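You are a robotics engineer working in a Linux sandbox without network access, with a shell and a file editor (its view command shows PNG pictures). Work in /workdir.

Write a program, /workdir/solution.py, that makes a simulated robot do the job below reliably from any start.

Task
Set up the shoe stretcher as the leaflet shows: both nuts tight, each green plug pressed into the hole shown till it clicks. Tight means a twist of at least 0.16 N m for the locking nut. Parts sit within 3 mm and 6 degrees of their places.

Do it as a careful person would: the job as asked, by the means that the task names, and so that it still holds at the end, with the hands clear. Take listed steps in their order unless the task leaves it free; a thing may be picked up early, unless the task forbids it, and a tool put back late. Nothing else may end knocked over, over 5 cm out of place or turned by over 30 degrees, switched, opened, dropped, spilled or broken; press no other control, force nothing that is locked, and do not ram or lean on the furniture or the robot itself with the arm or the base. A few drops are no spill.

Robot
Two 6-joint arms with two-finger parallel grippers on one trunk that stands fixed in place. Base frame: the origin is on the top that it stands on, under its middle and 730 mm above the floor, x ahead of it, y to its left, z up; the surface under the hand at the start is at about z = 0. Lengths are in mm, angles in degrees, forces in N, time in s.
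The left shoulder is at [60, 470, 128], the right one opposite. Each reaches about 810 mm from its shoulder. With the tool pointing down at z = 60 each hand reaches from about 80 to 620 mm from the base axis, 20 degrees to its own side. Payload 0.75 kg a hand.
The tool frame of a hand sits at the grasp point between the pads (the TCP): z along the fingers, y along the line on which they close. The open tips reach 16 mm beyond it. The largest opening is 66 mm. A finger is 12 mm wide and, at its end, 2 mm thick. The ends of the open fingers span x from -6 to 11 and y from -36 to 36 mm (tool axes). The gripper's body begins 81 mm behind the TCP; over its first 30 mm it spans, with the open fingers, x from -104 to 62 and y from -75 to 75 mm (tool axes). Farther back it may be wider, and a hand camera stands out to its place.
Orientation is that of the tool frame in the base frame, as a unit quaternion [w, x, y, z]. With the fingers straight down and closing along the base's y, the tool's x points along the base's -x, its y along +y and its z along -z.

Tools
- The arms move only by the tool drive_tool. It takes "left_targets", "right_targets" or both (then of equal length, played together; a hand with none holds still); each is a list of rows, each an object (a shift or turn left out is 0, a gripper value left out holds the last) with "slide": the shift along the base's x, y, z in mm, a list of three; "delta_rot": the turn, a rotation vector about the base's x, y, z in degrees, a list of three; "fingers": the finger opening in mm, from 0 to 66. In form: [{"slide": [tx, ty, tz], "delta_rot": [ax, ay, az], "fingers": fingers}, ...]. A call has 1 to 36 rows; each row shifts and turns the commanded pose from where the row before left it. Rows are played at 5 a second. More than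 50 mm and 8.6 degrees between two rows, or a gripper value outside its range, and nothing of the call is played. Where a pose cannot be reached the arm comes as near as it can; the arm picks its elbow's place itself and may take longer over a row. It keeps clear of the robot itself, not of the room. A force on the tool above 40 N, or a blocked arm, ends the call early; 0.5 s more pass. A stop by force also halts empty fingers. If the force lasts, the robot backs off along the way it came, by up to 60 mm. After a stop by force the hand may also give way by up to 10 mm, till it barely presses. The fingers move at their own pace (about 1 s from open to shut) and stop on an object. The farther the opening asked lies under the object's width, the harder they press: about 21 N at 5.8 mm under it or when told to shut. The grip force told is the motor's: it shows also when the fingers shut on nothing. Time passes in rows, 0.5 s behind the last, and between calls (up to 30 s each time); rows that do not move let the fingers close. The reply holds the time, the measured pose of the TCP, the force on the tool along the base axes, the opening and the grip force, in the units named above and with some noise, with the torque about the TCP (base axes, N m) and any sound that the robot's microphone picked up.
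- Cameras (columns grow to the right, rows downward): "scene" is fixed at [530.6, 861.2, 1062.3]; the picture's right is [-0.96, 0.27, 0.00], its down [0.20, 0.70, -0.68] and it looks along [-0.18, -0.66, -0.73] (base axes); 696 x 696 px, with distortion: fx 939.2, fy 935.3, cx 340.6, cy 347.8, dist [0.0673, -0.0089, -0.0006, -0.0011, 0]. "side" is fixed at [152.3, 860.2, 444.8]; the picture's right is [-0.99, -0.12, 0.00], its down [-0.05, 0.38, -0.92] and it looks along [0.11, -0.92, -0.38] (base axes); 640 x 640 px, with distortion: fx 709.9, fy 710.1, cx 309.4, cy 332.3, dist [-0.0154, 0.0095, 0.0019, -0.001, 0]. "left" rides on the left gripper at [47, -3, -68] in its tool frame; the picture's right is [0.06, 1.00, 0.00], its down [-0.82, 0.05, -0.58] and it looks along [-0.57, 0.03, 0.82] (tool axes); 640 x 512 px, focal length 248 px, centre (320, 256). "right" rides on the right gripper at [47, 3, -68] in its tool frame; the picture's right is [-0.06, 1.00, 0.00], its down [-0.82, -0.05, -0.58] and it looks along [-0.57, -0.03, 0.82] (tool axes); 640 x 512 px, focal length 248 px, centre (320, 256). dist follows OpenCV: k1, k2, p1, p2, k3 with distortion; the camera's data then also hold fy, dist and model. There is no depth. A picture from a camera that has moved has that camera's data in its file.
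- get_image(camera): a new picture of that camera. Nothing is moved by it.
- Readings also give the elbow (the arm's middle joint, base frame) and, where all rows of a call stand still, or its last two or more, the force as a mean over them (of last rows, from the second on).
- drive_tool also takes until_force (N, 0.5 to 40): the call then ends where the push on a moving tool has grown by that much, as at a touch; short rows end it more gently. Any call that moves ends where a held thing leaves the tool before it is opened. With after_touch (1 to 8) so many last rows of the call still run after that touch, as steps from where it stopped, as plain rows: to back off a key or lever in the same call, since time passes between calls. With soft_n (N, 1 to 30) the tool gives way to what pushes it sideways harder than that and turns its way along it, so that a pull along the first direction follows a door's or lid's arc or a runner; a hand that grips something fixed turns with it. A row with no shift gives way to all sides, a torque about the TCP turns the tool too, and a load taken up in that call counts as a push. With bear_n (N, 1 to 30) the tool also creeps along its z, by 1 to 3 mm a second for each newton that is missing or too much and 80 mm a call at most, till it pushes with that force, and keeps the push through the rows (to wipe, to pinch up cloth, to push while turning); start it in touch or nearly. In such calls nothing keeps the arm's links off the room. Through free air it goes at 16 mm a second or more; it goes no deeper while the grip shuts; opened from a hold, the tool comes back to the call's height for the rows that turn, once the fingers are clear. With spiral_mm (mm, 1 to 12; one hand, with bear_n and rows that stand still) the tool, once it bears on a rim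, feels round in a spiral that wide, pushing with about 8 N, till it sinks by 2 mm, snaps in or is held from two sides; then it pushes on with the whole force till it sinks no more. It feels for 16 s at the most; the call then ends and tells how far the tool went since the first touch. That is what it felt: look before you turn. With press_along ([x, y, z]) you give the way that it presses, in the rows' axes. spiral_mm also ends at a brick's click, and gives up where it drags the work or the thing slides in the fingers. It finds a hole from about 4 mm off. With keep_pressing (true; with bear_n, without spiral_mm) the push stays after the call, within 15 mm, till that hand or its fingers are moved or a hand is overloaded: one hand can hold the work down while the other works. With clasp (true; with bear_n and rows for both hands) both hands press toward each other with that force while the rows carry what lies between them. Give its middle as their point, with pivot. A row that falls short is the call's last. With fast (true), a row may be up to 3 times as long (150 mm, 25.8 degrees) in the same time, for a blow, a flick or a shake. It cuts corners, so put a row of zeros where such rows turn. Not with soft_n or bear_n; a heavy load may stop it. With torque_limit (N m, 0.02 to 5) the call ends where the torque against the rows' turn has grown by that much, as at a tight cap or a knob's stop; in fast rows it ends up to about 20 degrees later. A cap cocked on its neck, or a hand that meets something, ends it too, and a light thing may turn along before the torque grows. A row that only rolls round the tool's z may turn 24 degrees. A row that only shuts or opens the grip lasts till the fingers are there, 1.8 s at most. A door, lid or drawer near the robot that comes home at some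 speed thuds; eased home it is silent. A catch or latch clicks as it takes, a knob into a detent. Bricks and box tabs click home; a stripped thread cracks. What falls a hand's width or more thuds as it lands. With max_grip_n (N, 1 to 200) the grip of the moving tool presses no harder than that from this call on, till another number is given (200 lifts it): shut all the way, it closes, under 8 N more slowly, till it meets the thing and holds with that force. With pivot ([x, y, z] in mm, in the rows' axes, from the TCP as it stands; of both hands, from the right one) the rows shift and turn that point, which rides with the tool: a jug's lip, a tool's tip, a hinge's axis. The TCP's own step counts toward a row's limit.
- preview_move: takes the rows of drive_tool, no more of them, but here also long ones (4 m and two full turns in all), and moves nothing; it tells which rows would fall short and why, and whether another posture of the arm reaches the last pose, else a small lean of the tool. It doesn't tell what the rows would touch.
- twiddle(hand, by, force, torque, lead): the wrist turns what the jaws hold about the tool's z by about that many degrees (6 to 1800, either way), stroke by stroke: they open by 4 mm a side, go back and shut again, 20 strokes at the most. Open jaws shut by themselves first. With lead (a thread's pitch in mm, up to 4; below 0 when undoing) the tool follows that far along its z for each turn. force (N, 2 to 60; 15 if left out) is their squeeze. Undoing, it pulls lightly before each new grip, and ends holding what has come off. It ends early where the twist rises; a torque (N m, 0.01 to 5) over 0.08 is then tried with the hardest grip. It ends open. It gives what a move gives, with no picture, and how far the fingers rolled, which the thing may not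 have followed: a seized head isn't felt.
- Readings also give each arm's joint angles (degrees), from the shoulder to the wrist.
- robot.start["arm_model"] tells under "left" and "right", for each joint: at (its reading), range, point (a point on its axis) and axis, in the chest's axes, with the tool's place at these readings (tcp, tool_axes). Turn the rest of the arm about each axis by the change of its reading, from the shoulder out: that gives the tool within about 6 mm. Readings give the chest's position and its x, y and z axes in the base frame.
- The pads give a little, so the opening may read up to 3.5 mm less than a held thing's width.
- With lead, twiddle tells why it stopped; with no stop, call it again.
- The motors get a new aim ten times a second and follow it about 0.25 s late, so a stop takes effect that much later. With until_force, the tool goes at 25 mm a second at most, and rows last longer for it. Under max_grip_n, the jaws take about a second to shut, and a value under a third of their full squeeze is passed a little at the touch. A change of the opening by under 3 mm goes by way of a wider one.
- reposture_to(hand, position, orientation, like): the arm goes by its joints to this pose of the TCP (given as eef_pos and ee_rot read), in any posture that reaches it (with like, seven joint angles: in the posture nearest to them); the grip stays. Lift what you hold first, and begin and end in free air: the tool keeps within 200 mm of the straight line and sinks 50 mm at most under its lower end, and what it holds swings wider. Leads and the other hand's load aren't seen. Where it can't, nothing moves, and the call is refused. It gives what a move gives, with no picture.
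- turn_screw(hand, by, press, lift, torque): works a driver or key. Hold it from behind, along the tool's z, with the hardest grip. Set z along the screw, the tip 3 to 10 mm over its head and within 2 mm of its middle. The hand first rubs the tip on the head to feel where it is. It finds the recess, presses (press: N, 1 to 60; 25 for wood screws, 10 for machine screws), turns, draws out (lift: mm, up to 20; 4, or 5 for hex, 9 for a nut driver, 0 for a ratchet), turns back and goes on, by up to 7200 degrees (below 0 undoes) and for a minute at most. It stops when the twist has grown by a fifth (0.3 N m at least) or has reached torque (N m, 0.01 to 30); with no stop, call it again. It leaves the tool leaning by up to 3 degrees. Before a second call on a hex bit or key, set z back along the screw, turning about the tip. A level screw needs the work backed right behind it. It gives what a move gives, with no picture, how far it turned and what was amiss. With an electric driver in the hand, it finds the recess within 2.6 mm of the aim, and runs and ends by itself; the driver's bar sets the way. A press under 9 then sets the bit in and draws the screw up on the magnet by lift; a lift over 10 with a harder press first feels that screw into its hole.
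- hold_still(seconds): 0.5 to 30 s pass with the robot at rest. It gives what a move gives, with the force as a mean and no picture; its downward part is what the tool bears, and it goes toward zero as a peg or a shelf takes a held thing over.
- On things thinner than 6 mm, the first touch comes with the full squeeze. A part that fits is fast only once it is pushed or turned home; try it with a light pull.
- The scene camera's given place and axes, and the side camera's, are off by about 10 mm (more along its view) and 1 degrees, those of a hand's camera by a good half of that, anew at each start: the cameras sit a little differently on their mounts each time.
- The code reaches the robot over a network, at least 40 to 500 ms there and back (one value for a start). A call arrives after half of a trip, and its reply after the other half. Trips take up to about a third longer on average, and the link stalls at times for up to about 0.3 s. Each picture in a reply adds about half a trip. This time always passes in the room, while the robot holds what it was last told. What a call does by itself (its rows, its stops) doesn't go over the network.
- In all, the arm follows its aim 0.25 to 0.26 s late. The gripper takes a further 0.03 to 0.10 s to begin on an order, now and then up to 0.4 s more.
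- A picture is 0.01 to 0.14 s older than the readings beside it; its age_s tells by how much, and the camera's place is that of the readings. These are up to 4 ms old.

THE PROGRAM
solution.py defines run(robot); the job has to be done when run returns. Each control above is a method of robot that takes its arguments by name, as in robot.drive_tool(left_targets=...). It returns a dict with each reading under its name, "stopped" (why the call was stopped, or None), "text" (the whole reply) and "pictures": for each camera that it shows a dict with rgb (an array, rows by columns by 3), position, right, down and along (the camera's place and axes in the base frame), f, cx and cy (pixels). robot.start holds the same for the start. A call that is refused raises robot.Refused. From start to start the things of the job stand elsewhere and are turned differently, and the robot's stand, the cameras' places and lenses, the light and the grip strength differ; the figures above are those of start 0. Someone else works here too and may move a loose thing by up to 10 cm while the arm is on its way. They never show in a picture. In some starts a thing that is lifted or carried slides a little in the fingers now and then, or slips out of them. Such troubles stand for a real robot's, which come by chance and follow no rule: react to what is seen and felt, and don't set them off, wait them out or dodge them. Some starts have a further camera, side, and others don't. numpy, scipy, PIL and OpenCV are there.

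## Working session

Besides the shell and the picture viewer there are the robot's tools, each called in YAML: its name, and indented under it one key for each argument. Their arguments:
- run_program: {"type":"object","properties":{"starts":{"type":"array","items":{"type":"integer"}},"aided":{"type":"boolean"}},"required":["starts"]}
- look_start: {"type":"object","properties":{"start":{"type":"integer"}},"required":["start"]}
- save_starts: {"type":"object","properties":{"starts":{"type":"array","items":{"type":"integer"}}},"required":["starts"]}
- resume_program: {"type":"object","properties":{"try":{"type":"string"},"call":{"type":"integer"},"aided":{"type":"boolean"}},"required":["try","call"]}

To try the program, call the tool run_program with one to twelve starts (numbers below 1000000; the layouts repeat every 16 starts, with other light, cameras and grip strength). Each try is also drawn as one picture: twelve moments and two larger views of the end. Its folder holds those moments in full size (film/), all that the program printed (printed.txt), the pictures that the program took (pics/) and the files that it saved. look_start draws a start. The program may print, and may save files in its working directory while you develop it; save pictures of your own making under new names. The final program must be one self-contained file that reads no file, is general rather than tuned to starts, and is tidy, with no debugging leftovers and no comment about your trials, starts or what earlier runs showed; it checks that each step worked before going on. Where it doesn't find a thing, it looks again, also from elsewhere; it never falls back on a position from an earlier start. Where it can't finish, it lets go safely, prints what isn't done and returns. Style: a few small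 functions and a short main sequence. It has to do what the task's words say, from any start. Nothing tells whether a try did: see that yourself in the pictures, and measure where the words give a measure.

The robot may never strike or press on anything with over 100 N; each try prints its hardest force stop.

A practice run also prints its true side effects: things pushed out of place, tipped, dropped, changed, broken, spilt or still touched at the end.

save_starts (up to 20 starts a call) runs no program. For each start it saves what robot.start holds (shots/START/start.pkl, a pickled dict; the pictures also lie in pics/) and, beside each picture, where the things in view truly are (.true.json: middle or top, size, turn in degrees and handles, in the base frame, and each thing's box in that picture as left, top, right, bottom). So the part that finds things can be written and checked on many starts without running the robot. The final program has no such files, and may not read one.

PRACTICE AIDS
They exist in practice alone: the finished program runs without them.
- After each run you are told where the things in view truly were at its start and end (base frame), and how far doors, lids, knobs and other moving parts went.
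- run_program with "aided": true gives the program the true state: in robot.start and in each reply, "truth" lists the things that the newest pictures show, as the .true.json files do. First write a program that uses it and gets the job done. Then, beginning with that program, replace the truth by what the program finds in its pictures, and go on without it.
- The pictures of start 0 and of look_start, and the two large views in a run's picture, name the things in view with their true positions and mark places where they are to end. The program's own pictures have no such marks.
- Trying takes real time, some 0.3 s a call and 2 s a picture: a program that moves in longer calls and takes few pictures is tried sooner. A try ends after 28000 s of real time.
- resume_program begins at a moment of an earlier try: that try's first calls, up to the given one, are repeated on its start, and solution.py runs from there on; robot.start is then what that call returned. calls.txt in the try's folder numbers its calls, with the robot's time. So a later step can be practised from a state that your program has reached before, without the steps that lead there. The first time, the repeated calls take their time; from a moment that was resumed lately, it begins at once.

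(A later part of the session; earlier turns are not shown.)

```bash
cd /workdir && cat src/a_geom.py src/b_fit.py src/c_shapes.py
```

```text
import contextlib
import copy
import functools
import itertools

import cv2
import numpy as np
from scipy.spatial import ConvexHull
from scipy.spatial.transform import Rotation

cv2.setNumThreads(1)
X, Y, Z = np.eye(3)


# ---------------------------------------------------------------- poses (4 x 4 matrices; mm and degrees)

def unit(v):
    return v / np.maximum(np.linalg.norm(v, axis=-1, keepdims=True), 1e-9)


def pose(rotation=np.eye(3), place=(0, 0, 0)):
    T = np.eye(4)
    T[:3, :3], T[:3, 3] = rotation, place
    return T


def shift(x=0.0, y=0.0, z=0.0):
    return pose(place=(x, y, z))


def turn(axis, angle):
    return pose(cv2.Rodrigues(np.radians(angle) * np.asarray(axis, float))[0])


def inv(T):
    return pose(T[:3, :3].T, -T[:3, :3].T @ T[:3, 3])


def apply(T, points):
    """Points carried by a pose, or by each of a stack of poses."""
    return np.asarray(points, float) @ np.swapaxes(T[..., :3, :3], -1, -2) + (T[:, None, :3, 3] if T.ndim > 2 else T[:3, 3])


def from_twist(twist):
    return shift(*twist[:3]) @ turn(twist[3:], 1)


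def twist_of(T):
    return np.r_[T[:3, 3], Rotation.from_matrix(T[:3, :3]).as_rotvec(degrees=True)]


def difference(A, B):
    """Shift and turn, along the base's axes, that take pose A to pose B."""
    return twist_of(pose(B[:3, :3] @ A[:3, :3].T, B[:3, 3] - A[:3, 3]))


def moved(T, twist):
    """Pose T shifted, and turned about its own origin, along the base's axes."""
    return pose(turn(twist[3:], 1)[:3, :3] @ T[:3, :3], T[:3, 3] + twist[:3])


def angle_between(a, b):
    return np.degrees(np.arccos(np.clip(unit(a) @ unit(b), -1, 1)))


def swing(a, b):
    """The shortest turn that takes direction a to direction b."""
    axis = np.cross(a, b)
    if np.linalg.norm(axis) < 1e-6:
        axis = np.cross(a, X if abs(unit(a)[0]) < 0.9 else Y)
    return turn(unit(axis), angle_between(a, b))


def heading(v):
    return np.degrees(np.arctan2(v[1], v[0]))


# ---------------------------------------------------------------- fitting shapes to the edges in a picture

# How a thing differs from what is around it, as weights on the six `traits` of a colour.
GREEN, BLUE, YELLOW, RED = (-0.5, 1, -0.5, 0, 0, 0), (-1, 0, 1, 0, 0, 0), (1, 0, -1, 0, 0, 0), (1, -1, 0, 0, 0, 0)
DARK, PALE, BRASS, PLAIN = (0, 0, 0, -0.1, 0, 0), (0, 0, 0, 0, 0.12, 0), (0, 0, 0, 0, 0, 0.5), (0, 0, 0, 0, 0, 0)
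CONTRAST = np.array([[0.33, 0.33, 0.33], [1.2, -1.2, 0], [0.5, 0.5, -1]], np.float32)


class Solid:
    """A convex piece. It shows its silhouette and its creases that are sharper than `crease` degrees."""

    def __init__(self, points, tint=PLAIN, crease=180):
        hull = ConvexHull(points)
        face, corner = np.nonzero(hull.neighbors > np.arange(len(hull.neighbors))[:, None])
        normals = np.stack([hull.equations[face, :3], hull.equations[hull.neighbors[face, corner], :3]], 1)
        ends = hull.points[np.stack([hull.simplices[face, (corner + k) % 3] for k in (1, 2)], 1)]
        bend = (normals[:, 0] * normals[:, 1]).sum(1)
        real = bend < 0.99999
        self.ends, self.normals, self.sharp = ends[real], normals[real], bend[real] < np.cos(np.radians(crease))
        self.points, self.tint = hull.points[hull.vertices], tint
        self.planes = np.unique(hull.equations.round(4), axis=0)

    def edges(self, eye):
        """The edges that face the eye: their ends, a direction that points out of the piece, and their tints."""
        facing = ((eye - self.ends[:, :1]) * self.normals).sum(2) > 0
        rim = facing[:, 0] != facing[:, 1]
        seen = rim | (self.sharp & facing[:, 0])
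        return self.ends[seen], self.normals[seen].sum(1), np.outer(rim[seen], self.tint)


class Mark:
    """A line on a surface, seen from within `cone` degrees of `normal`. A loop has the tint on its inside."""
    planes = None

    def __init__(self, points, normal, tint=PLAIN, cone=80, inside=None):
        self.points = np.asarray(points, float)
        self.ends = np.stack([self.points[:-1], self.points[1:]], 1)
        self.outward = self.ends.mean(1) - (self.points.mean(0) if inside is None else inside)
        self.normal, self.tint, self.least = unit(np.asarray(normal, float)), tint, np.cos(np.radians(cone))

    def edges(self, eye):
        seen = unit(eye - self.ends[:, 0]) @ self.normal > self.least
        return self.ends[seen], self.outward[seen], np.tile(self.tint, (seen.sum(), 1))


def hidden(planes, eye, points, margin):
    """Which points lie in or behind a convex piece that is grown by the margin."""
    at_eye = planes[:, :3] @ eye + planes[:, 3] - margin
    at_point = points @ planes[:, :3].T + planes[:, 3] - margin
    with np.errstate(divide="ignore", invalid="ignore"):
        crossing = at_eye / (at_eye - at_point)
    enter = np.where(at_eye > 0, np.where(at_point < 0, crossing, 9), 0).max(1)
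    leave = np.where((at_eye <= 0) & (at_point > 0), crossing, 1).min(1)
    return enter < leave


class Picture:
    """A hand camera's picture. `camera` is its pose, and `fingers` marks the pixels that the fingers cover."""

    def __init__(self, data, gain=1.0):
        self.rgb = data["rgb"].astype(np.float32) * np.float32(gain)
        self.f, self.centre = data["f"], np.array([data["cx"], data["cy"]]) - 0.5
        self.size = np.array(self.rgb.shape[1::-1])
        self.fingers = np.zeros(self.rgb.shape[:2], np.uint8)
        self.camera, self.located = np.eye(4), False

    def pixels(self, points):
        """Where points that are given in the camera's frame show."""
        return points[..., :2] / np.maximum(points[..., 2:], 1.0) * self.f + self.centre

    def project(self, points):
        return self.pixels(apply(inv(self.camera), points))

    def clear(self, pixels, border=4):
        """Which pixels lie inside the picture and off the fingers."""
        within = np.clip(pixels, border, self.size - 1 - border)
        column, row = np.moveaxis(np.rint(within).astype(int), -1, 0)
        return (within == pixels).all(-1) & (self.fingers[row, column] == 0)

    def covered(self, clouds, width):
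        """Marks the pixels that convex clouds of points cover, which are given in the camera's frame, and a rim."""
        mask = np.zeros_like(self.fingers)
        for points in clouds:
            cv2.fillConvexPoly(mask, cv2.convexHull(np.clip(self.pixels(points), -9000, 9000).round().astype(np.int32)), 1)
        return cv2.dilate(mask, np.ones((2 * width + 1,) * 2, np.uint8))

    def sample(self, pixels):
        pixels = np.atleast_2d(pixels).astype(np.float32)
        grid = pixels if pixels.ndim == 3 else pixels[None]
        return cv2.remap(self.rgb, grid, None, cv2.INTER_LINEAR, borderMode=cv2.BORDER_REPLICATE).reshape(
            pixels.shape[:-1] + (3,))


def traits(rgb):
    """A colour's shares of red, green and blue, its brightness, and how much it looks like pale wood and like brass."""
    total = rgb.sum(-1, keepdims=True) + 30
    red, yellow = np.moveaxis(-np.diff(np.log(rgb + 5), axis=-1), -1, 0)[..., None]
    pale = np.clip((yellow - 0.14) / 0.1, 0, 1) * np.clip((0.24 - red) / 0.06, 0, 1) * (red > -0.1)
    brass = np.clip((yellow - 0.55) / 0.4, 0, 1) * (red > 0) * (red < 0.7 * yellow)
    return np.concatenate([(rgb + 10) / total, np.log(total / 330), pale, brass], -1)


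def outline(picture, shape, seen_as, screens=(), most=500):
    """Points on the visible edges of a shape whose pose in the camera's frame is `seen_as`.

    `screens` are pairs of a piece and its pose in the camera's frame that may stand in front.
    Returns the points, the edges' outward normals in the picture, and their tints."""
    eye = inv(seen_as)[:3, 3]
    found = [piece.edges(eye) for piece in shape]
    ends, outward, tints = (np.concatenate(part) for part in zip(*found))
    on_solid = np.repeat([piece.planes is not None for piece in shape], [len(part[0]) for part in found])
    along, sight = ends[:, 1] - ends[:, 0], ends.mean(1) - eye
    across = np.cross(along, sight)
    length = np.linalg.norm(across, axis=1) / np.maximum((sight ** 2).sum(1), 60.0 ** 2) * picture.f
    total = np.cumsum(length)
    marks = np.arange(1.0, total[-1], 2.5) if len(total) else np.zeros(0)
    edge = np.searchsorted(total, marks)
    points = ends[edge, 1] - along[edge] * ((total[edge] - marks) / length[edge])[:, None]
    in_camera = apply(seen_as, points)
    keep = np.flatnonzero((in_camera[:, 2] > 15) & picture.clear(picture.pixels(in_camera)))
    keep = keep[::len(keep) // most + 1]
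    for piece in shape:
        if piece.planes is not None:
            keep = keep[~(on_solid[edge[keep]] & hidden(piece.planes, eye, points[keep], -0.3))]
    for piece, place in screens:
        keep = keep[~hidden(piece.planes, inv(place)[:3, 3], apply(inv(place), in_camera[keep]), 1.0)]
    edge = edge[keep]
    normals = across[edge] * np.where((across[edge] * outward[edge]).sum(1) < 0, -1, 1)[:, None]
    return points[keep], unit((normals @ seen_as[:3, :3].T)[:, :2]), tints[edge]


def edge_candidates(picture, pixels, normals, tints, reach, count=4):
    """The likeliest edges within reach of each pixel along its normal: how far off they are, and their weights."""
    step = 0.5 if reach < 8 else 1.0
    side = int(2 / step)
    offsets = np.arange(-np.ceil(reach) - 3, np.ceil(reach) + 3.1, step)
    line = pixels[:, None] + offsets[:, None] * normals[:, None]
    tangents = (normals[:, ::-1] * [1, -1])[:, None]
    colours = sum(picture.sample(line + k * tangents) for k in (-1, 0, 1)) / 3
    slope = cv2.Sobel(colours, -1, 1, 0, ksize=1) @ CONTRAST.T / (2 * step)
    slope = np.linalg.norm(cv2.GaussianBlur(slope, (3, 1), 0), axis=2)
    middle, before, after = slope[:, side:-side], slope[:, side - 1:-side - 1], slope[:, side + 1:1 - side]
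    look = traits(colours)
    change = ((look[:, :-2 * side] - look[:, 2 * side:]) * tints[:, None]).sum(2)
    weight = np.clip((middle - 1.0) / (3 + 0.05 * colours[:, side:-side].mean(2)), 0, 1.5) ** 0.7
    weight *= np.where(tints.any(1)[:, None], np.clip(0.2 + change / 0.03, 0.02, 1), 0.5)
    weight *= (middle > before) & (middle >= after) & picture.clear(line[:, side:-side], 2)
    where = offsets[side:-side] + 0.5 * step * (before - after) / np.minimum(before - 2 * middle + after, -1e-6)
    best = np.argsort(-weight, 1)[:, :count]
    return np.take_along_axis(where, best, 1), np.take_along_axis(weight, best, 1)


class Sight:
    """One shape in one picture; its pose in the camera's frame is `before @ correction @ after`."""

    def __init__(self, picture, shape, before, after=np.eye(4), screens=(), most=500):
        self.picture, self.shape, self.before, self.after = picture, shape, before, after
        self.screens, self.most = screens, most

    def measure(self, correction, reach):
        seen_as = self.before @ correction @ self.after
        points, self.normals, tints = outline(self.picture, self.shape, seen_as, self.screens, self.most)
        self.points, self.pixels = apply(self.after, points), self.picture.pixels(apply(seen_as, points))
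        self.tinted = tints.any(1)
        if len(points):
            self.offsets, self.weights = edge_candidates(self.picture, self.pixels, self.normals, tints, reach)
        return len(points)

    def equations(self, correction, spread):
        """Each edge point's slope, gap to the edges near it, and weight."""
        T = self.before @ correction
        points = apply(T, self.points)
        gaps = self.offsets - ((self.picture.pixels(points) - self.pixels) * self.normals).sum(1)[:, None]
        weights = self.weights * np.exp(-0.5 * (gaps / spread) ** 2)
        total = weights.sum(1)
        depth = np.maximum(points[:, 2:], 1.0)
        slope = np.c_[self.normals, -(self.normals * points[:, :2] / depth).sum(1)] * self.picture.f / depth
        slope = slope @ T[:3, :3]
        slope = np.c_[slope, np.radians(np.cross(self.points, slope))]
        return slope, (weights * gaps).sum(1) / (total + 1e-9), total / (total + 0.25)


def spread_of(*sigmas):
    return np.diag(np.square(np.array(sigmas, float)))


class Fit:
    """The correction that best lays the sights on their pictures' edges, given its expected covariance.

    `support` is the share of edge points that found an edge, and `certainty` the inverse covariance."""

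    def __init__(self, sights, covariance, reaches):
        self.correction, self.support, self.count = np.eye(4), 0.0, 0
        self.certainty = np.zeros((6, 6))
        prior = np.linalg.inv(covariance)
        for reach in reaches:
            live = [sight for sight in sights if sight.measure(self.correction, reach)]
            if not live:
                self.support, self.count = 0.0, 0
                return
            for spread in np.maximum(reach * np.array([0.6, 0.45, 0.33, 0.25, 0.18, 0.13]), 0.7):
                parts = [sight.equations(self.correction, spread) for sight in live]
                slope, gap, weight = (np.concatenate(part) for part in zip(*parts))
                weighted = slope.T * weight / (4 * spread ** 2)
                self.certainty = weighted @ slope
                step = np.linalg.solve(self.certainty + prior, weighted @ gap - prior @ twist_of(self.correction))
                self.correction = self.correction @ from_twist(step)
            self.support, self.count = weight.mean() / 0.8, len(weight)


# ---------------------------------------------------------------- the shapes of things

def box(x0, x1, y0, y1, z0, z1, chamfer=0.0):
    c = chamfer
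    return np.array([*itertools.product((x0, x1), (y0, y1), (z0, z1 - c)),
                     *itertools.product((x0 + c, x1 - c), (y0 + c, y1 - c), (z1,))], float)


def circle(radius, z, sides=20):
    angles = np.linspace(0, 2 * np.pi, sides + 1)
    return np.c_[radius * np.cos(angles), radius * np.sin(angles), np.full(sides + 1, z)]


def lathe(profile, sides=20):
    return np.vstack([circle(radius, z, sides)[1:] for radius, z in profile])


def along_edges(solids, spacing):
    """Points about `spacing` apart on the edges of convex pieces."""
    points = np.vstack([np.linspace(*solid.ends.swapaxes(0, 1), 24).reshape(-1, 3) for solid in solids])
    return points[np.unique(np.rint(points / spacing), axis=0, return_index=True)[1]]


def station_shape(y):
    wedge = [(x, y + side * half, z) for x, half in ((-60, 2.7), (-20.5, 7)) for side in (1, -1) for z in (40, 48.5)]
    return [Solid(box(-99, 133, y - 39.7, y + 39.7, 28, 40), YELLOW, 60),
            Solid(box(85, 105, y - 5.8, y + 5.8, 40, 78, 2)),
            Solid(lathe([(4, 78), (4, 93), (3, 94)], 12) + [95, y, 0]),
            Solid(box(-70, -20, y + 20, y + 28, 40, 48, 2)),
            Solid(box(-70, -20, y - 28, y - 20, 40, 48, 2)),
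            Solid(wedge, YELLOW, 60),
            Solid(lathe([(3.8, -20), (3.8, 50)], 8)[:, [2, 0, 1]] + [0, y, 44.5], DARK)]


BED = [Solid(box(-140, 140, -135, 135, 12, 28, 2), BLUE), *station_shape(72), *station_shape(-72)]
RACK_HOLES = [(-110, y) for y in (240, 300, -240, -300)]
BOARD = [Solid(box(-125, -95, y - 50, y + 50, 12, 22), YELLOW) for y in (270, -270)]
BOARD += [Mark(circle(4, 22, 12) + [x, y, 0], Z, DARK) for x, y in RACK_HOLES]
BOARD += [Mark([(x, -406, 12), (x, 406, 12)], Z, BLUE, 88, (0, 0, 12)) for x in (152, -152)]
BOARD += [Mark([(-152, y, z), (152, y, z)], facing * y * Y, BLUE, 89, (0, 0, z)) for y in (406, -406) for z, facing in ((12, -1), (24, 1))]
FURNITURE = np.array([(-155, 155, -420, 420, 12), (-155, 155, 406, 420, 24), (-155, 155, -420, -406, 24),
                      (-125, -95, 220, 320, 22), (-125, -95, -320, -220, 22), (-140, 140, -135, 135, 28),
                      *[(x0, x1, y - half, y + half, top) for y in (72, -72) for x0, x1, half, top in
                        ((-99, 133, 40, 40), (-70, -20, 28, 48), (-20, 50, 4, 48), (85, 105, 6, 94))]], np.float32)
GRID = np.stack(np.meshgrid(np.arange(-450, 400, 2.0), np.arange(-750, 750, 2.0), indexing="ij"), -1)
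FLOOR = np.max([top * ((GRID > (x0, y0)) & (GRID < (x1, y1))).all(-1) for x0, x1, y0, y1, top in FURNITURE], 0)


def cells_of(points):
    """The rows and columns of the grid's cells under the points."""
    index = np.rint((np.asarray(points)[..., :2] - GRID[0, 0]) / 2).astype(int)
    return tuple(np.moveaxis(np.clip(index, 0, np.subtract(FLOOR.shape, 1)), -1, 0))


def heel_shape(tint):
    """The origin lies under the slot, and the round side points along x."""
    arc = np.radians(np.linspace(-90, 90, 9))
    plan = np.r_[[(-32, 25.6), (-32, -25.6)], np.c_[4.1 + 27.9 * np.cos(arc), 25.6 * np.sin(arc)]]
    points = [(1.8 + scale * x, scale * y, z) for z, scale in ((0, 0.965), (5.6, 1.01), (29, 0.96), (40, 0.805)) for x, y in plan]
    slot = [(10.5 * a, 6.3 * b, 40) for a, b in ((1, 1), (1, -1), (-1, -1), (-1, 1), (1, 1))]
    return [Solid(points, tint, 50), Mark(slot, Z, DARK, inside=(0, 0, 40))]


def toe_holes(length, bulge):
    """The far and the near hole."""
    return np.array([(-43, 16 * bulge, 40.6), (-85, 16 * bulge, 33)]) - [(0, 0, 1.3), (0, 0, 3)] * np.array(length < 130)


def toe_shape(length, bulge, tint):
    """The origin lies at the foot of the back end of the flat side, and the toe points along -x."""
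    ribs = [(0, 31.1, 51.7), (0.12, 33.8, 49), (0.25, 36.2, 44.7), (0.4, 37.7, 41.6), (0.55, 38, 38.7), (0.7, 35.6, 34.3),
            (0.82, 30.4, 30), (0.92, 22.4, 25.6), (0.97, 14.3, 22.6), (1, 6.8, 17.6)]
    section = [(0, 0), (0, 1), (0.32, 1), (0.65, 0.953), (0.867, 0.828), (0.962, 0.657), (1, 0.29), (0.99, 0)]
    points = [(-length * along, bulge * width * a, height * b) for along, width, height in ribs for a, b in section]
    return [Solid(points, tint, 50)] + [Mark(circle(5.7, 0, 12) + hole, Z, DARK, 50) for hole in toe_holes(length, bulge)]


NUT = [Solid(lathe([(14.7, 4.5), (14.7, 14), (13.5, 16)], 24), PLAIN, 50), Solid(lathe([(8.2, 0), (8.2, 4.5)], 12), YELLOW),
       Mark(circle(6.7, 16.2), Z, YELLOW), Mark(circle(4.4, 16.2), Z, DARK),
       Mark(circle(8.2, 0), -Z, YELLOW), Mark(circle(4.4, 0), -Z, DARK)]
PLUG = [Solid(lathe([(9.9, 6.8), (9.9, 15.4), (9.1, 17.3), (7, 20.2), (3, 21.8)]), GREEN, 70),
        Solid(lathe([(2.9, 0), (2.9, 7)], 10))]

FINGER_EDGE = np.array([(17.4, 18.1, -25), (8.6, 1, 16.3), (8.6, 0, 16.3), (-1.5, 0, 16.3), (-23.6, 6.2, -45)])
FINGER_PIECES = [np.r_[FINGER_EDGE, [(-1.5, 1, 16.3), (-23.6, 27, -45), (19, 5, -32), (19, 21, -32)]],
                 np.array([(x, y, z) for x, z in ((18, -28), (29, -40), (32, -52), (27, -66), (-30, -66), (-24, -45))
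                           for y in (5 - (z + 28) / 10, 21 - (z + 28) / 2.2)]),
                 box(-30, 27, 8, 42, -81, -62)]


def finger_edges(opening):
    lines = []
    for side in (1, -1):
        line = (FINGER_EDGE + [0, opening / 2, 0]) * [1, side, 1]
        inside = np.array([0, side * (opening / 2 + 14), -30])
        lines += [Mark(part, (1, 0, -1), DARK, 170, inside) for part in (line[:2], line[2:])]
    return lines


def finger_clouds(opening):
    return [(piece + [0, opening / 2, 0]) * [1, side, 1] for piece in FINGER_PIECES for side in (1, -1)]
```

```bash
cd /workdir && cat src/d_kin.py src/e_arm.py
```

```text
# ---------------------------------------------------------------- the arms' joints

UPPER_ARM, FOREARM, HAND = np.array([59.55, 0, 300]), 300.0, 199.7
LOWEST, HIGHEST = np.array([[-174, -101, 16, -174, -103, -174], [174, 68, 175, 174, 124, 174]], float)


class Chain:
    """The six joints of one arm: waist, shoulder, elbow, forearm roll, wrist pitch and wrist roll."""

    def __init__(self, side):
        self.side, self.shoulder = side, np.array([60, 470.0 * side, 128])
        self.axes = np.array([-side * Z, Y, Y, -side * Z, Y, -side * Z])
        self.links = np.array([self.shoulder, (0, 0, 0), UPPER_ARM, FOREARM * Z, (0, 0, 0), (0, 0, 0)])

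    def tool(self, angles):
        steps = [shift(*link) @ turn(axis, angle) for link, axis, angle in zip(self.links, self.axes, angles)]
        return functools.reduce(np.matmul, steps) @ shift(z=HAND)

    def angles(self, tool, least_bend=0):
        """The joint angles that come nearest to a pose, or to a stack of poses, with the elbow up."""
        x, y, z = np.moveaxis(tool[..., :3, 3] - HAND * tool[..., :3, 2] - self.shoulder, -1, 0)
        upper, crook = np.linalg.norm(UPPER_ARM), np.arctan2(UPPER_ARM[0], UPPER_ARM[2])
        stretch = (x * x + y * y + z * z - upper ** 2 - FOREARM ** 2) / (2 * upper * FOREARM)
        bend = np.arccos(np.clip(stretch, -1, np.cos(np.radians(least_bend))))
        waist, elbow = np.arctan2(y, x), bend + crook
        shoulder = np.arctan2(np.hypot(x, y), z) - crook - np.arctan2(FOREARM * np.sin(bend), upper + FOREARM * np.cos(bend))
        forearm = Rotation.from_euler("ZY", np.stack([waist, shoulder + elbow], -1)).as_matrix()
        wrist = np.swapaxes(forearm, -1, -2) @ tool[..., :3, :3]
        roll, spin = np.arctan2(wrist[..., 1, 2], wrist[..., 0, 2]), np.arctan2(wrist[..., 2, 1], -wrist[..., 2, 0])
        pitch = np.arccos(np.clip(wrist[..., 2, 2], -1, 1))
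        return np.degrees(np.stack([waist, shoulder, elbow, roll, pitch, spin], -1)) * self.axes.sum(1)


# ---------------------------------------------------------------- one arm, steered in the bed's frame

DOWN = turn(Y, 180)
FRICTION = np.array([0.1, 0.55, 0.27, 0.18, 0.17, 0.1])
PASSING = slice(20, 26)
CREAM = np.array([190, 180, 160])


class Trouble(Exception):
    """A step went wrong in a way that calls for a fresh look."""


def droop(angles):
    """How many degrees each joint sinks under the arm's weight."""
    upper, fore, hand = np.sin(np.radians(np.cumsum(angles[..., [1, 2, 4]], -1) + [11, 0, 0])).T
    return np.stack([0 * hand, 1.05 * upper + 0.45 * fore, 0.45 * fore + 0.2 * hand, 0 * hand, 0.15 * hand, 0 * hand], -1)


def camera_pose(data):
    return pose(Rotation.from_matrix(np.array([data["right"], data["down"], data["along"]]).T).as_matrix(), data["position"])


class Arm:
    """The readings are off by some degrees, so each picture of the bed refines `errors`: the place of the base (6),
    the joints' offsets (6), the tool's seat (6), the links' bending (2), and offsets that pass with the posture (6)."""

    def __init__(self, robot, name, side):
        self.robot, self.name, self.side, self.chain = robot, name, side, Chain(side)
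        self.clicked, self.wanted, self.mishaps = False, np.eye(4), []
        self.read(robot.start)
        self.told_mount = inv(self.chain.tool(self.angles)) @ camera_pose(robot.start["pictures"][name])
        self.mount, self.gain, self.base = self.told_mount, np.ones(3), np.eye(4)
        self.errors, self.looked_from, self.held = np.zeros(26), self.angles, None
        self.covariance = spread_of(25, 25, 1, 0.1, 0.1, 3, *[2.5] * 6, 1, 1, 1, 0.4, 0.4, 0.4, 0.5, 0.5, *[0.15] * 6)
        self.rest()

    def read(self, reply):
        w, x, y, z = reply[self.name + "_ee_rot"]
        told = pose(Rotation.from_quat([x, y, z, w]).as_matrix(), reply[self.name + "_eef_pos"])
        self.angles, self.opening = self.chain.angles(told), reply[self.name + "_opening"]
        self.force, self.twist = reply[self.name + "_force"][2], -told[:3, 2] @ reply[self.name + "_ft_torque"]
        self.squeeze = reply[self.name + "_grasp_force"]
        self.clicked |= "snap" in reply["text"]
        self.reply = reply  #D

    def offsets(self, angles, errors):
        return errors[6:12] + errors[PASSING] + droop(angles) * [0, errors[18], errors[19], 0, 0, 0]

    def tool_at(self, angles, errors):
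        tool = self.chain.tool(angles + self.offsets(angles, errors))
        return self.base @ from_twist(errors[:6]) @ tool @ from_twist(errors[12:18])

    @property
    def tool(self):
        return self.tool_at(self.angles, self.errors)

    @property
    def roll(self):
        return -self.side * self.angles[5]

    @property
    def holding(self):
        return self.opening > 3

    def angles_for(self, tool):
        """The joint readings at which the tool has this pose, or this stack of poses."""
        true = self.chain.angles(inv(self.base @ from_twist(self.errors[:6])) @ tool @ inv(from_twist(self.errors[12:18])), 12)
        return true - self.offsets(true, self.errors)

    def picture(self):
        reply = self.robot.get_image(camera=self.name)
        data = reply["pictures"][self.name]
        self.clicked |= "snap" in reply["text"]
        self.before_picture = self.angles  #D
        self.angles = self.chain.angles(camera_pose(data) @ inv(self.told_mount))
        return self.mounted(Picture(data, self.gain))

    def mounted(self, picture):
        picture.camera = self.tool @ self.mount
        picture.fingers = picture.covered([apply(inv(self.mount), cloud) for cloud in finger_clouds(self.opening)], 3)
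        return picture

    def find_mount(self, picture):
        """Measure from the fingers' edges where the camera sits on the hand. Returns whether they were found."""
        picture.fingers, best = np.zeros_like(picture.fingers), 0
        for offset in itertools.product((0, 8, -8), (0, 8, -8), (0, 13, -13)):
            guess = self.told_mount @ shift(*offset)
            fit = Fit([Sight(picture, finger_edges(self.opening), np.eye(4), inv(guess))],
                      spread_of(8, 8, 8, 0.7, 0.7, 0.7), (30, 15, 8, 5, 3))
            if fit.support > best:
                best, self.mount = fit.support, guess @ inv(fit.correction)
        self.mounted(picture)
        return best > 0.8

    def locate(self, picture, landmarks, screens=()):
        """Refine the arm's errors and the picture's pose from the landmarks; `screens` may hide parts of them."""
        fade = np.ones(26)
        fade[PASSING] = np.exp(-np.linalg.norm(self.angles - self.looked_from) / 25)
        errors = self.errors * fade
        covariance = self.covariance * np.outer(fade, fade) + np.diag(0.15 ** 2 * (1 - fade ** 2))
        camera = self.tool_at(self.angles, errors) @ self.mount
        slopes = np.array([twist_of(inv(self.tool_at(self.angles, errors + step) @ self.mount) @ camera)
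                           for step in np.eye(26) * 0.01]).T / 0.01
        expected = slopes @ covariance @ slopes.T + spread_of(0.3, 0.3, 0.3, 0.08, 0.08, 0.08)
        doubt = np.sqrt(np.trace(expected[:3, :3]) + 20 * np.trace(expected[3:, 3:]))
        reaches = [reach for reach in (30, 18, 10, 6) if reach < 2 * doubt] + [4, 2.5]
        screens = [(piece, inv(camera) @ place) for piece, place in screens]
        fit = Fit([Sight(picture, landmarks, np.eye(4), inv(camera), screens)], expected, reaches)
        if fit.support > 0.5:
            gain = covariance @ slopes.T @ np.linalg.inv(expected)
            errors = errors + gain @ twist_of(fit.correction)
            covariance = covariance - gain @ (expected - np.linalg.inv(np.linalg.inv(expected) + fit.certainty)) @ gain.T
            camera = camera @ inv(fit.correction)
        self.errors, self.covariance, self.looked_from, picture.camera = errors, covariance, self.angles, camera
        return fit

    def doubt(self, size=1.2):
        """Allow for the bed having been nudged by about so many mm."""
        self.covariance = self.covariance + spread_of(size, size, 0, 0, 0, size / 5, *[0] * 20)

    def find_bed(self, picture):
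        """Take the bed's frame from the largest blue patch, and the camera's colours from the board around it."""
        cells = np.stack(np.meshgrid(np.arange(0, 700, 5.0), np.arange(-500, 500, 5.0), [28.0]), -1)[:, :, 0]
        pixels = picture.project(apply(self.base, cells))
        blue = np.where(picture.clear(pixels), traits(picture.sample(pixels)) @ BLUE, np.nan)
        blue = np.nan_to_num(blue - np.nanmean(blue))
        match = cv2.blur(blue, (56, 54)) - 0.5 * cv2.blur(blue, (60, 90))
        middle = cells[np.unravel_index(match.argmax(), match.shape)] * [1, 1, 0]
        guesses = []
        for yaw, x, y in itertools.product((0, -15, 15), (0, -25, 25), (0, -25, 25)):
            guess = copy.copy(self)
            guess.base = inv(shift(*middle) @ shift(x, y) @ turn(Z, yaw))
            guesses.append((guess.locate(copy.copy(picture), BED + BOARD).support, guess.base))
            if guesses[-1][0] > 0.8:
                break
        support, base = max(guesses, key=lambda guess: guess[0])
        if support < 0.6:
            return False
        self.base = base
        self.locate(picture, BED + BOARD)
        pixels = picture.project([(x, side * y, 12) for x in range(-145, 150, 10) for y in range(150, 220, 10) for side in (1, -1)])
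        colours = picture.sample(pixels[picture.clear(pixels)])
        self.gain = CREAM / np.median(colours[colours[:, 2] >= np.median(colours[:, 2])], 0)
        return True

    def rest(self):
        """Have the motors hold the arm where it is. From then on `aim` is the very pose that the robot was told."""
        self.aim, self.lead = np.clip(self.angles - droop(self.angles), LOWEST, HIGHEST), np.zeros(6)
        tool = self.chain.tool(self.aim)
        with contextlib.suppress(self.robot.Refused):
            self.read(self.robot.reposture_to(hand=self.name, position=list(tool[:3, 3]), like=list(np.insert(self.aim, 2, 0)),
                                              orientation=list(np.roll(Rotation.from_matrix(tool[:3, :3]).as_quat(), 1))))

    def play(self, aims, fingers=None, **options):
        """Send the motors through these joint angles, one row each. Returns why the robot stopped, if it did."""
        for first in range(0, len(aims), 36):
            chunk = aims[first:first + 36]
            tools = [self.chain.tool(angles) for angles in [self.aim, *chunk]]
            rows = [dict(slide=list(step[:3]), delta_rot=list(step[3:])) for step in map(difference, tools, tools[1:])]
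            if fingers is not None:
                rows[0]["fingers"] = float(np.clip(fingers, 0, 66))
            try:
                reply = self.robot.drive_tool(**{self.name + "_targets": rows}, **options)
            except self.robot.Refused as refusal:
                self.rest()
                raise Trouble(refusal)
            self.read(reply)
            self.aim = chunk[-1]
            if reply["stopped"] or "out of reach" in reply["text"]:
                self.rest()
                return reply["stopped"] or "out of reach"

    def follow(self, path, pace=1.0, **options):
        """Go through these joint readings, easing in and out, and leading each joint by its friction."""
        start = self.angles
        path = np.clip(np.unwrap([start, *path], period=360, axis=0), LOWEST, HIGHEST)
        path = np.vstack([path[0], *[np.linspace(a, b, int(abs(b - a).max() / 5) + 2)[1:] for a, b in zip(path, path[1:])]])
        tools = [self.chain.tool(angles) for angles in path]
        steps = np.array(list(map(difference, tools, tools[1:])))
        length = np.r_[0, np.cumsum(np.maximum(np.linalg.norm(steps[:, :3], axis=1) / 40,
                                               np.linalg.norm(steps[:, 3:], axis=1) / 6.5) + 1e-6)]
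        count = int(length[-1] / pace + min(2, np.sqrt(3 * length[-1] / pace))) + 1
        speeds = np.minimum(np.minimum(np.arange(1, count + 1), np.arange(count, 0, -1)), 3)
        marks = np.cumsum(speeds) / speeds.sum() * length[-1]
        rows = np.array([np.interp(marks, length, joint) for joint in path.T]).T
        bias = self.aim + droop(start) - start - self.lead
        aims, lead = [], self.lead
        for row, step in zip(rows, np.diff([start, *rows], axis=0)):
            lead = np.clip(lead + 12 * step, -FRICTION, FRICTION)
            aims.append(row - droop(row) + lead + bias * np.exp(-np.linalg.norm(row - start) / 25))
        stopped = self.play(aims + aims[-1:] * int(length[-1] > 0.5), **options)
        if not stopped:
            self.lead = lead
        return stopped

    def line(self, goal, pace=1.0, **options):
        """Move the tool straight to a pose."""
        start = self.tool
        step = difference(start, goal)
        count = int(max(np.linalg.norm(step[:3]) / 15, np.linalg.norm(step[3:]) / 5)) + 1
        return self.follow(self.angles_for(np.array([moved(start, step * k / count) for k in range(1, count + 1)])), pace, **options)

    def swing_to(self, goal, **options):
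        """Move by the joints to a pose."""
        return self.follow(np.linspace(self.angles, self.angles_for(goal), 4)[1:], **options)

    def settle(self, held, goal, tolerance=1.5):
        """Bring a pose that rides with the tool to a goal. Returns whether it got about there."""
        for _ in range(3):
            self.line(goal @ inv(held), 0.6)
            error = difference(self.tool @ held, goal)
            if abs(error[2]) < tolerance and np.linalg.norm(error[:2]) < 3:
                break
        self.nudge(held, goal, 0.8, 2)
        return np.linalg.norm(difference(self.tool @ held, goal)) < 6

    def nudge(self, held, goal, tolerance, tries):
        """Bring a riding pose over the goal by the wrist alone, which moves the tool in finer steps than the arm."""
        def error_at(angles):
            return difference(self.tool_at(angles, self.errors) @ held, goal)[[0, 1, 5]]

        for _ in range(tries):
            error = error_at(self.angles)
            if np.linalg.norm(error[:2]) < tolerance and abs(error[2]) < 0.8:
                break
            slopes = np.array([error - error_at(self.angles + step) for step in np.eye(6)[3:]]).T
            self.follow([self.angles + np.r_[0, 0, 0, np.clip(np.linalg.solve(slopes, error), -2, 2)]])

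    def lower(self, held, goal, height, force):
        """Sink by the shoulder until a riding pose is so high over the goal, or the tool bears with that force.
        The wrist keeps it over the goal. Returns the height that it got to."""
        for _ in range(30):
            gap = (self.tool @ held - goal)[2, 3]
            note("      lower", difference(goal, self.tool @ held).round(1), "F %.1f" % self.force)  #D
            if gap < height + 0.5 or self.force > force:
                break
            if self.force < 12:
                self.nudge(held, goal, 0.6, 3)
            if self.follow([self.angles + np.clip((gap - height) / 9, 0.15, 0.3) * np.eye(6)[1]]):
                break
        gap = (self.tool @ held - goal)[2, 3]
        note("      lowered %.1f" % gap, state(self))  #D
        if self.force > 10:
            self.rest()
        return gap

    def grip(self, opening, force=200):
        return self.play([self.aim] * 2, opening, max_grip_n=force)

    def spin(self, angle, step):
        """Roll the tool about its own z, by so many degrees a row, and let it come to rest."""
        rows = int(np.ceil(abs(angle) / step))
        shares = np.minimum(np.arange(1, rows + 2) / rows, 1)
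        stopped = self.play([self.aim - self.side * np.eye(6)[5] * angle * share for share in shares])
        if stopped:
            raise Trouble(stopped)

    def steady(self, held, goal):
        """Bring a riding pose to a goal for good: rolling to and fro shakes the joints free of their friction."""
        for _ in range(3):
            error = difference(self.tool @ held, goal)[:3]
            note("      steady", -error.round(1), self.lead)  #D
            if np.linalg.norm(error / (2.2, 2.2, 3.2)) < 1 and not self.lead.any():
                break
            change = 0.6 * (self.angles_for(goal @ inv(held)) - self.angles) * [1, 1, 1, 1, 1, 0] - self.lead
            self.lead = np.zeros(6)
            self.play([self.aim + change - self.side * np.eye(6)[5] * roll for roll in 23 * np.r_[0:6, 6:-1:-1, 0]])
```

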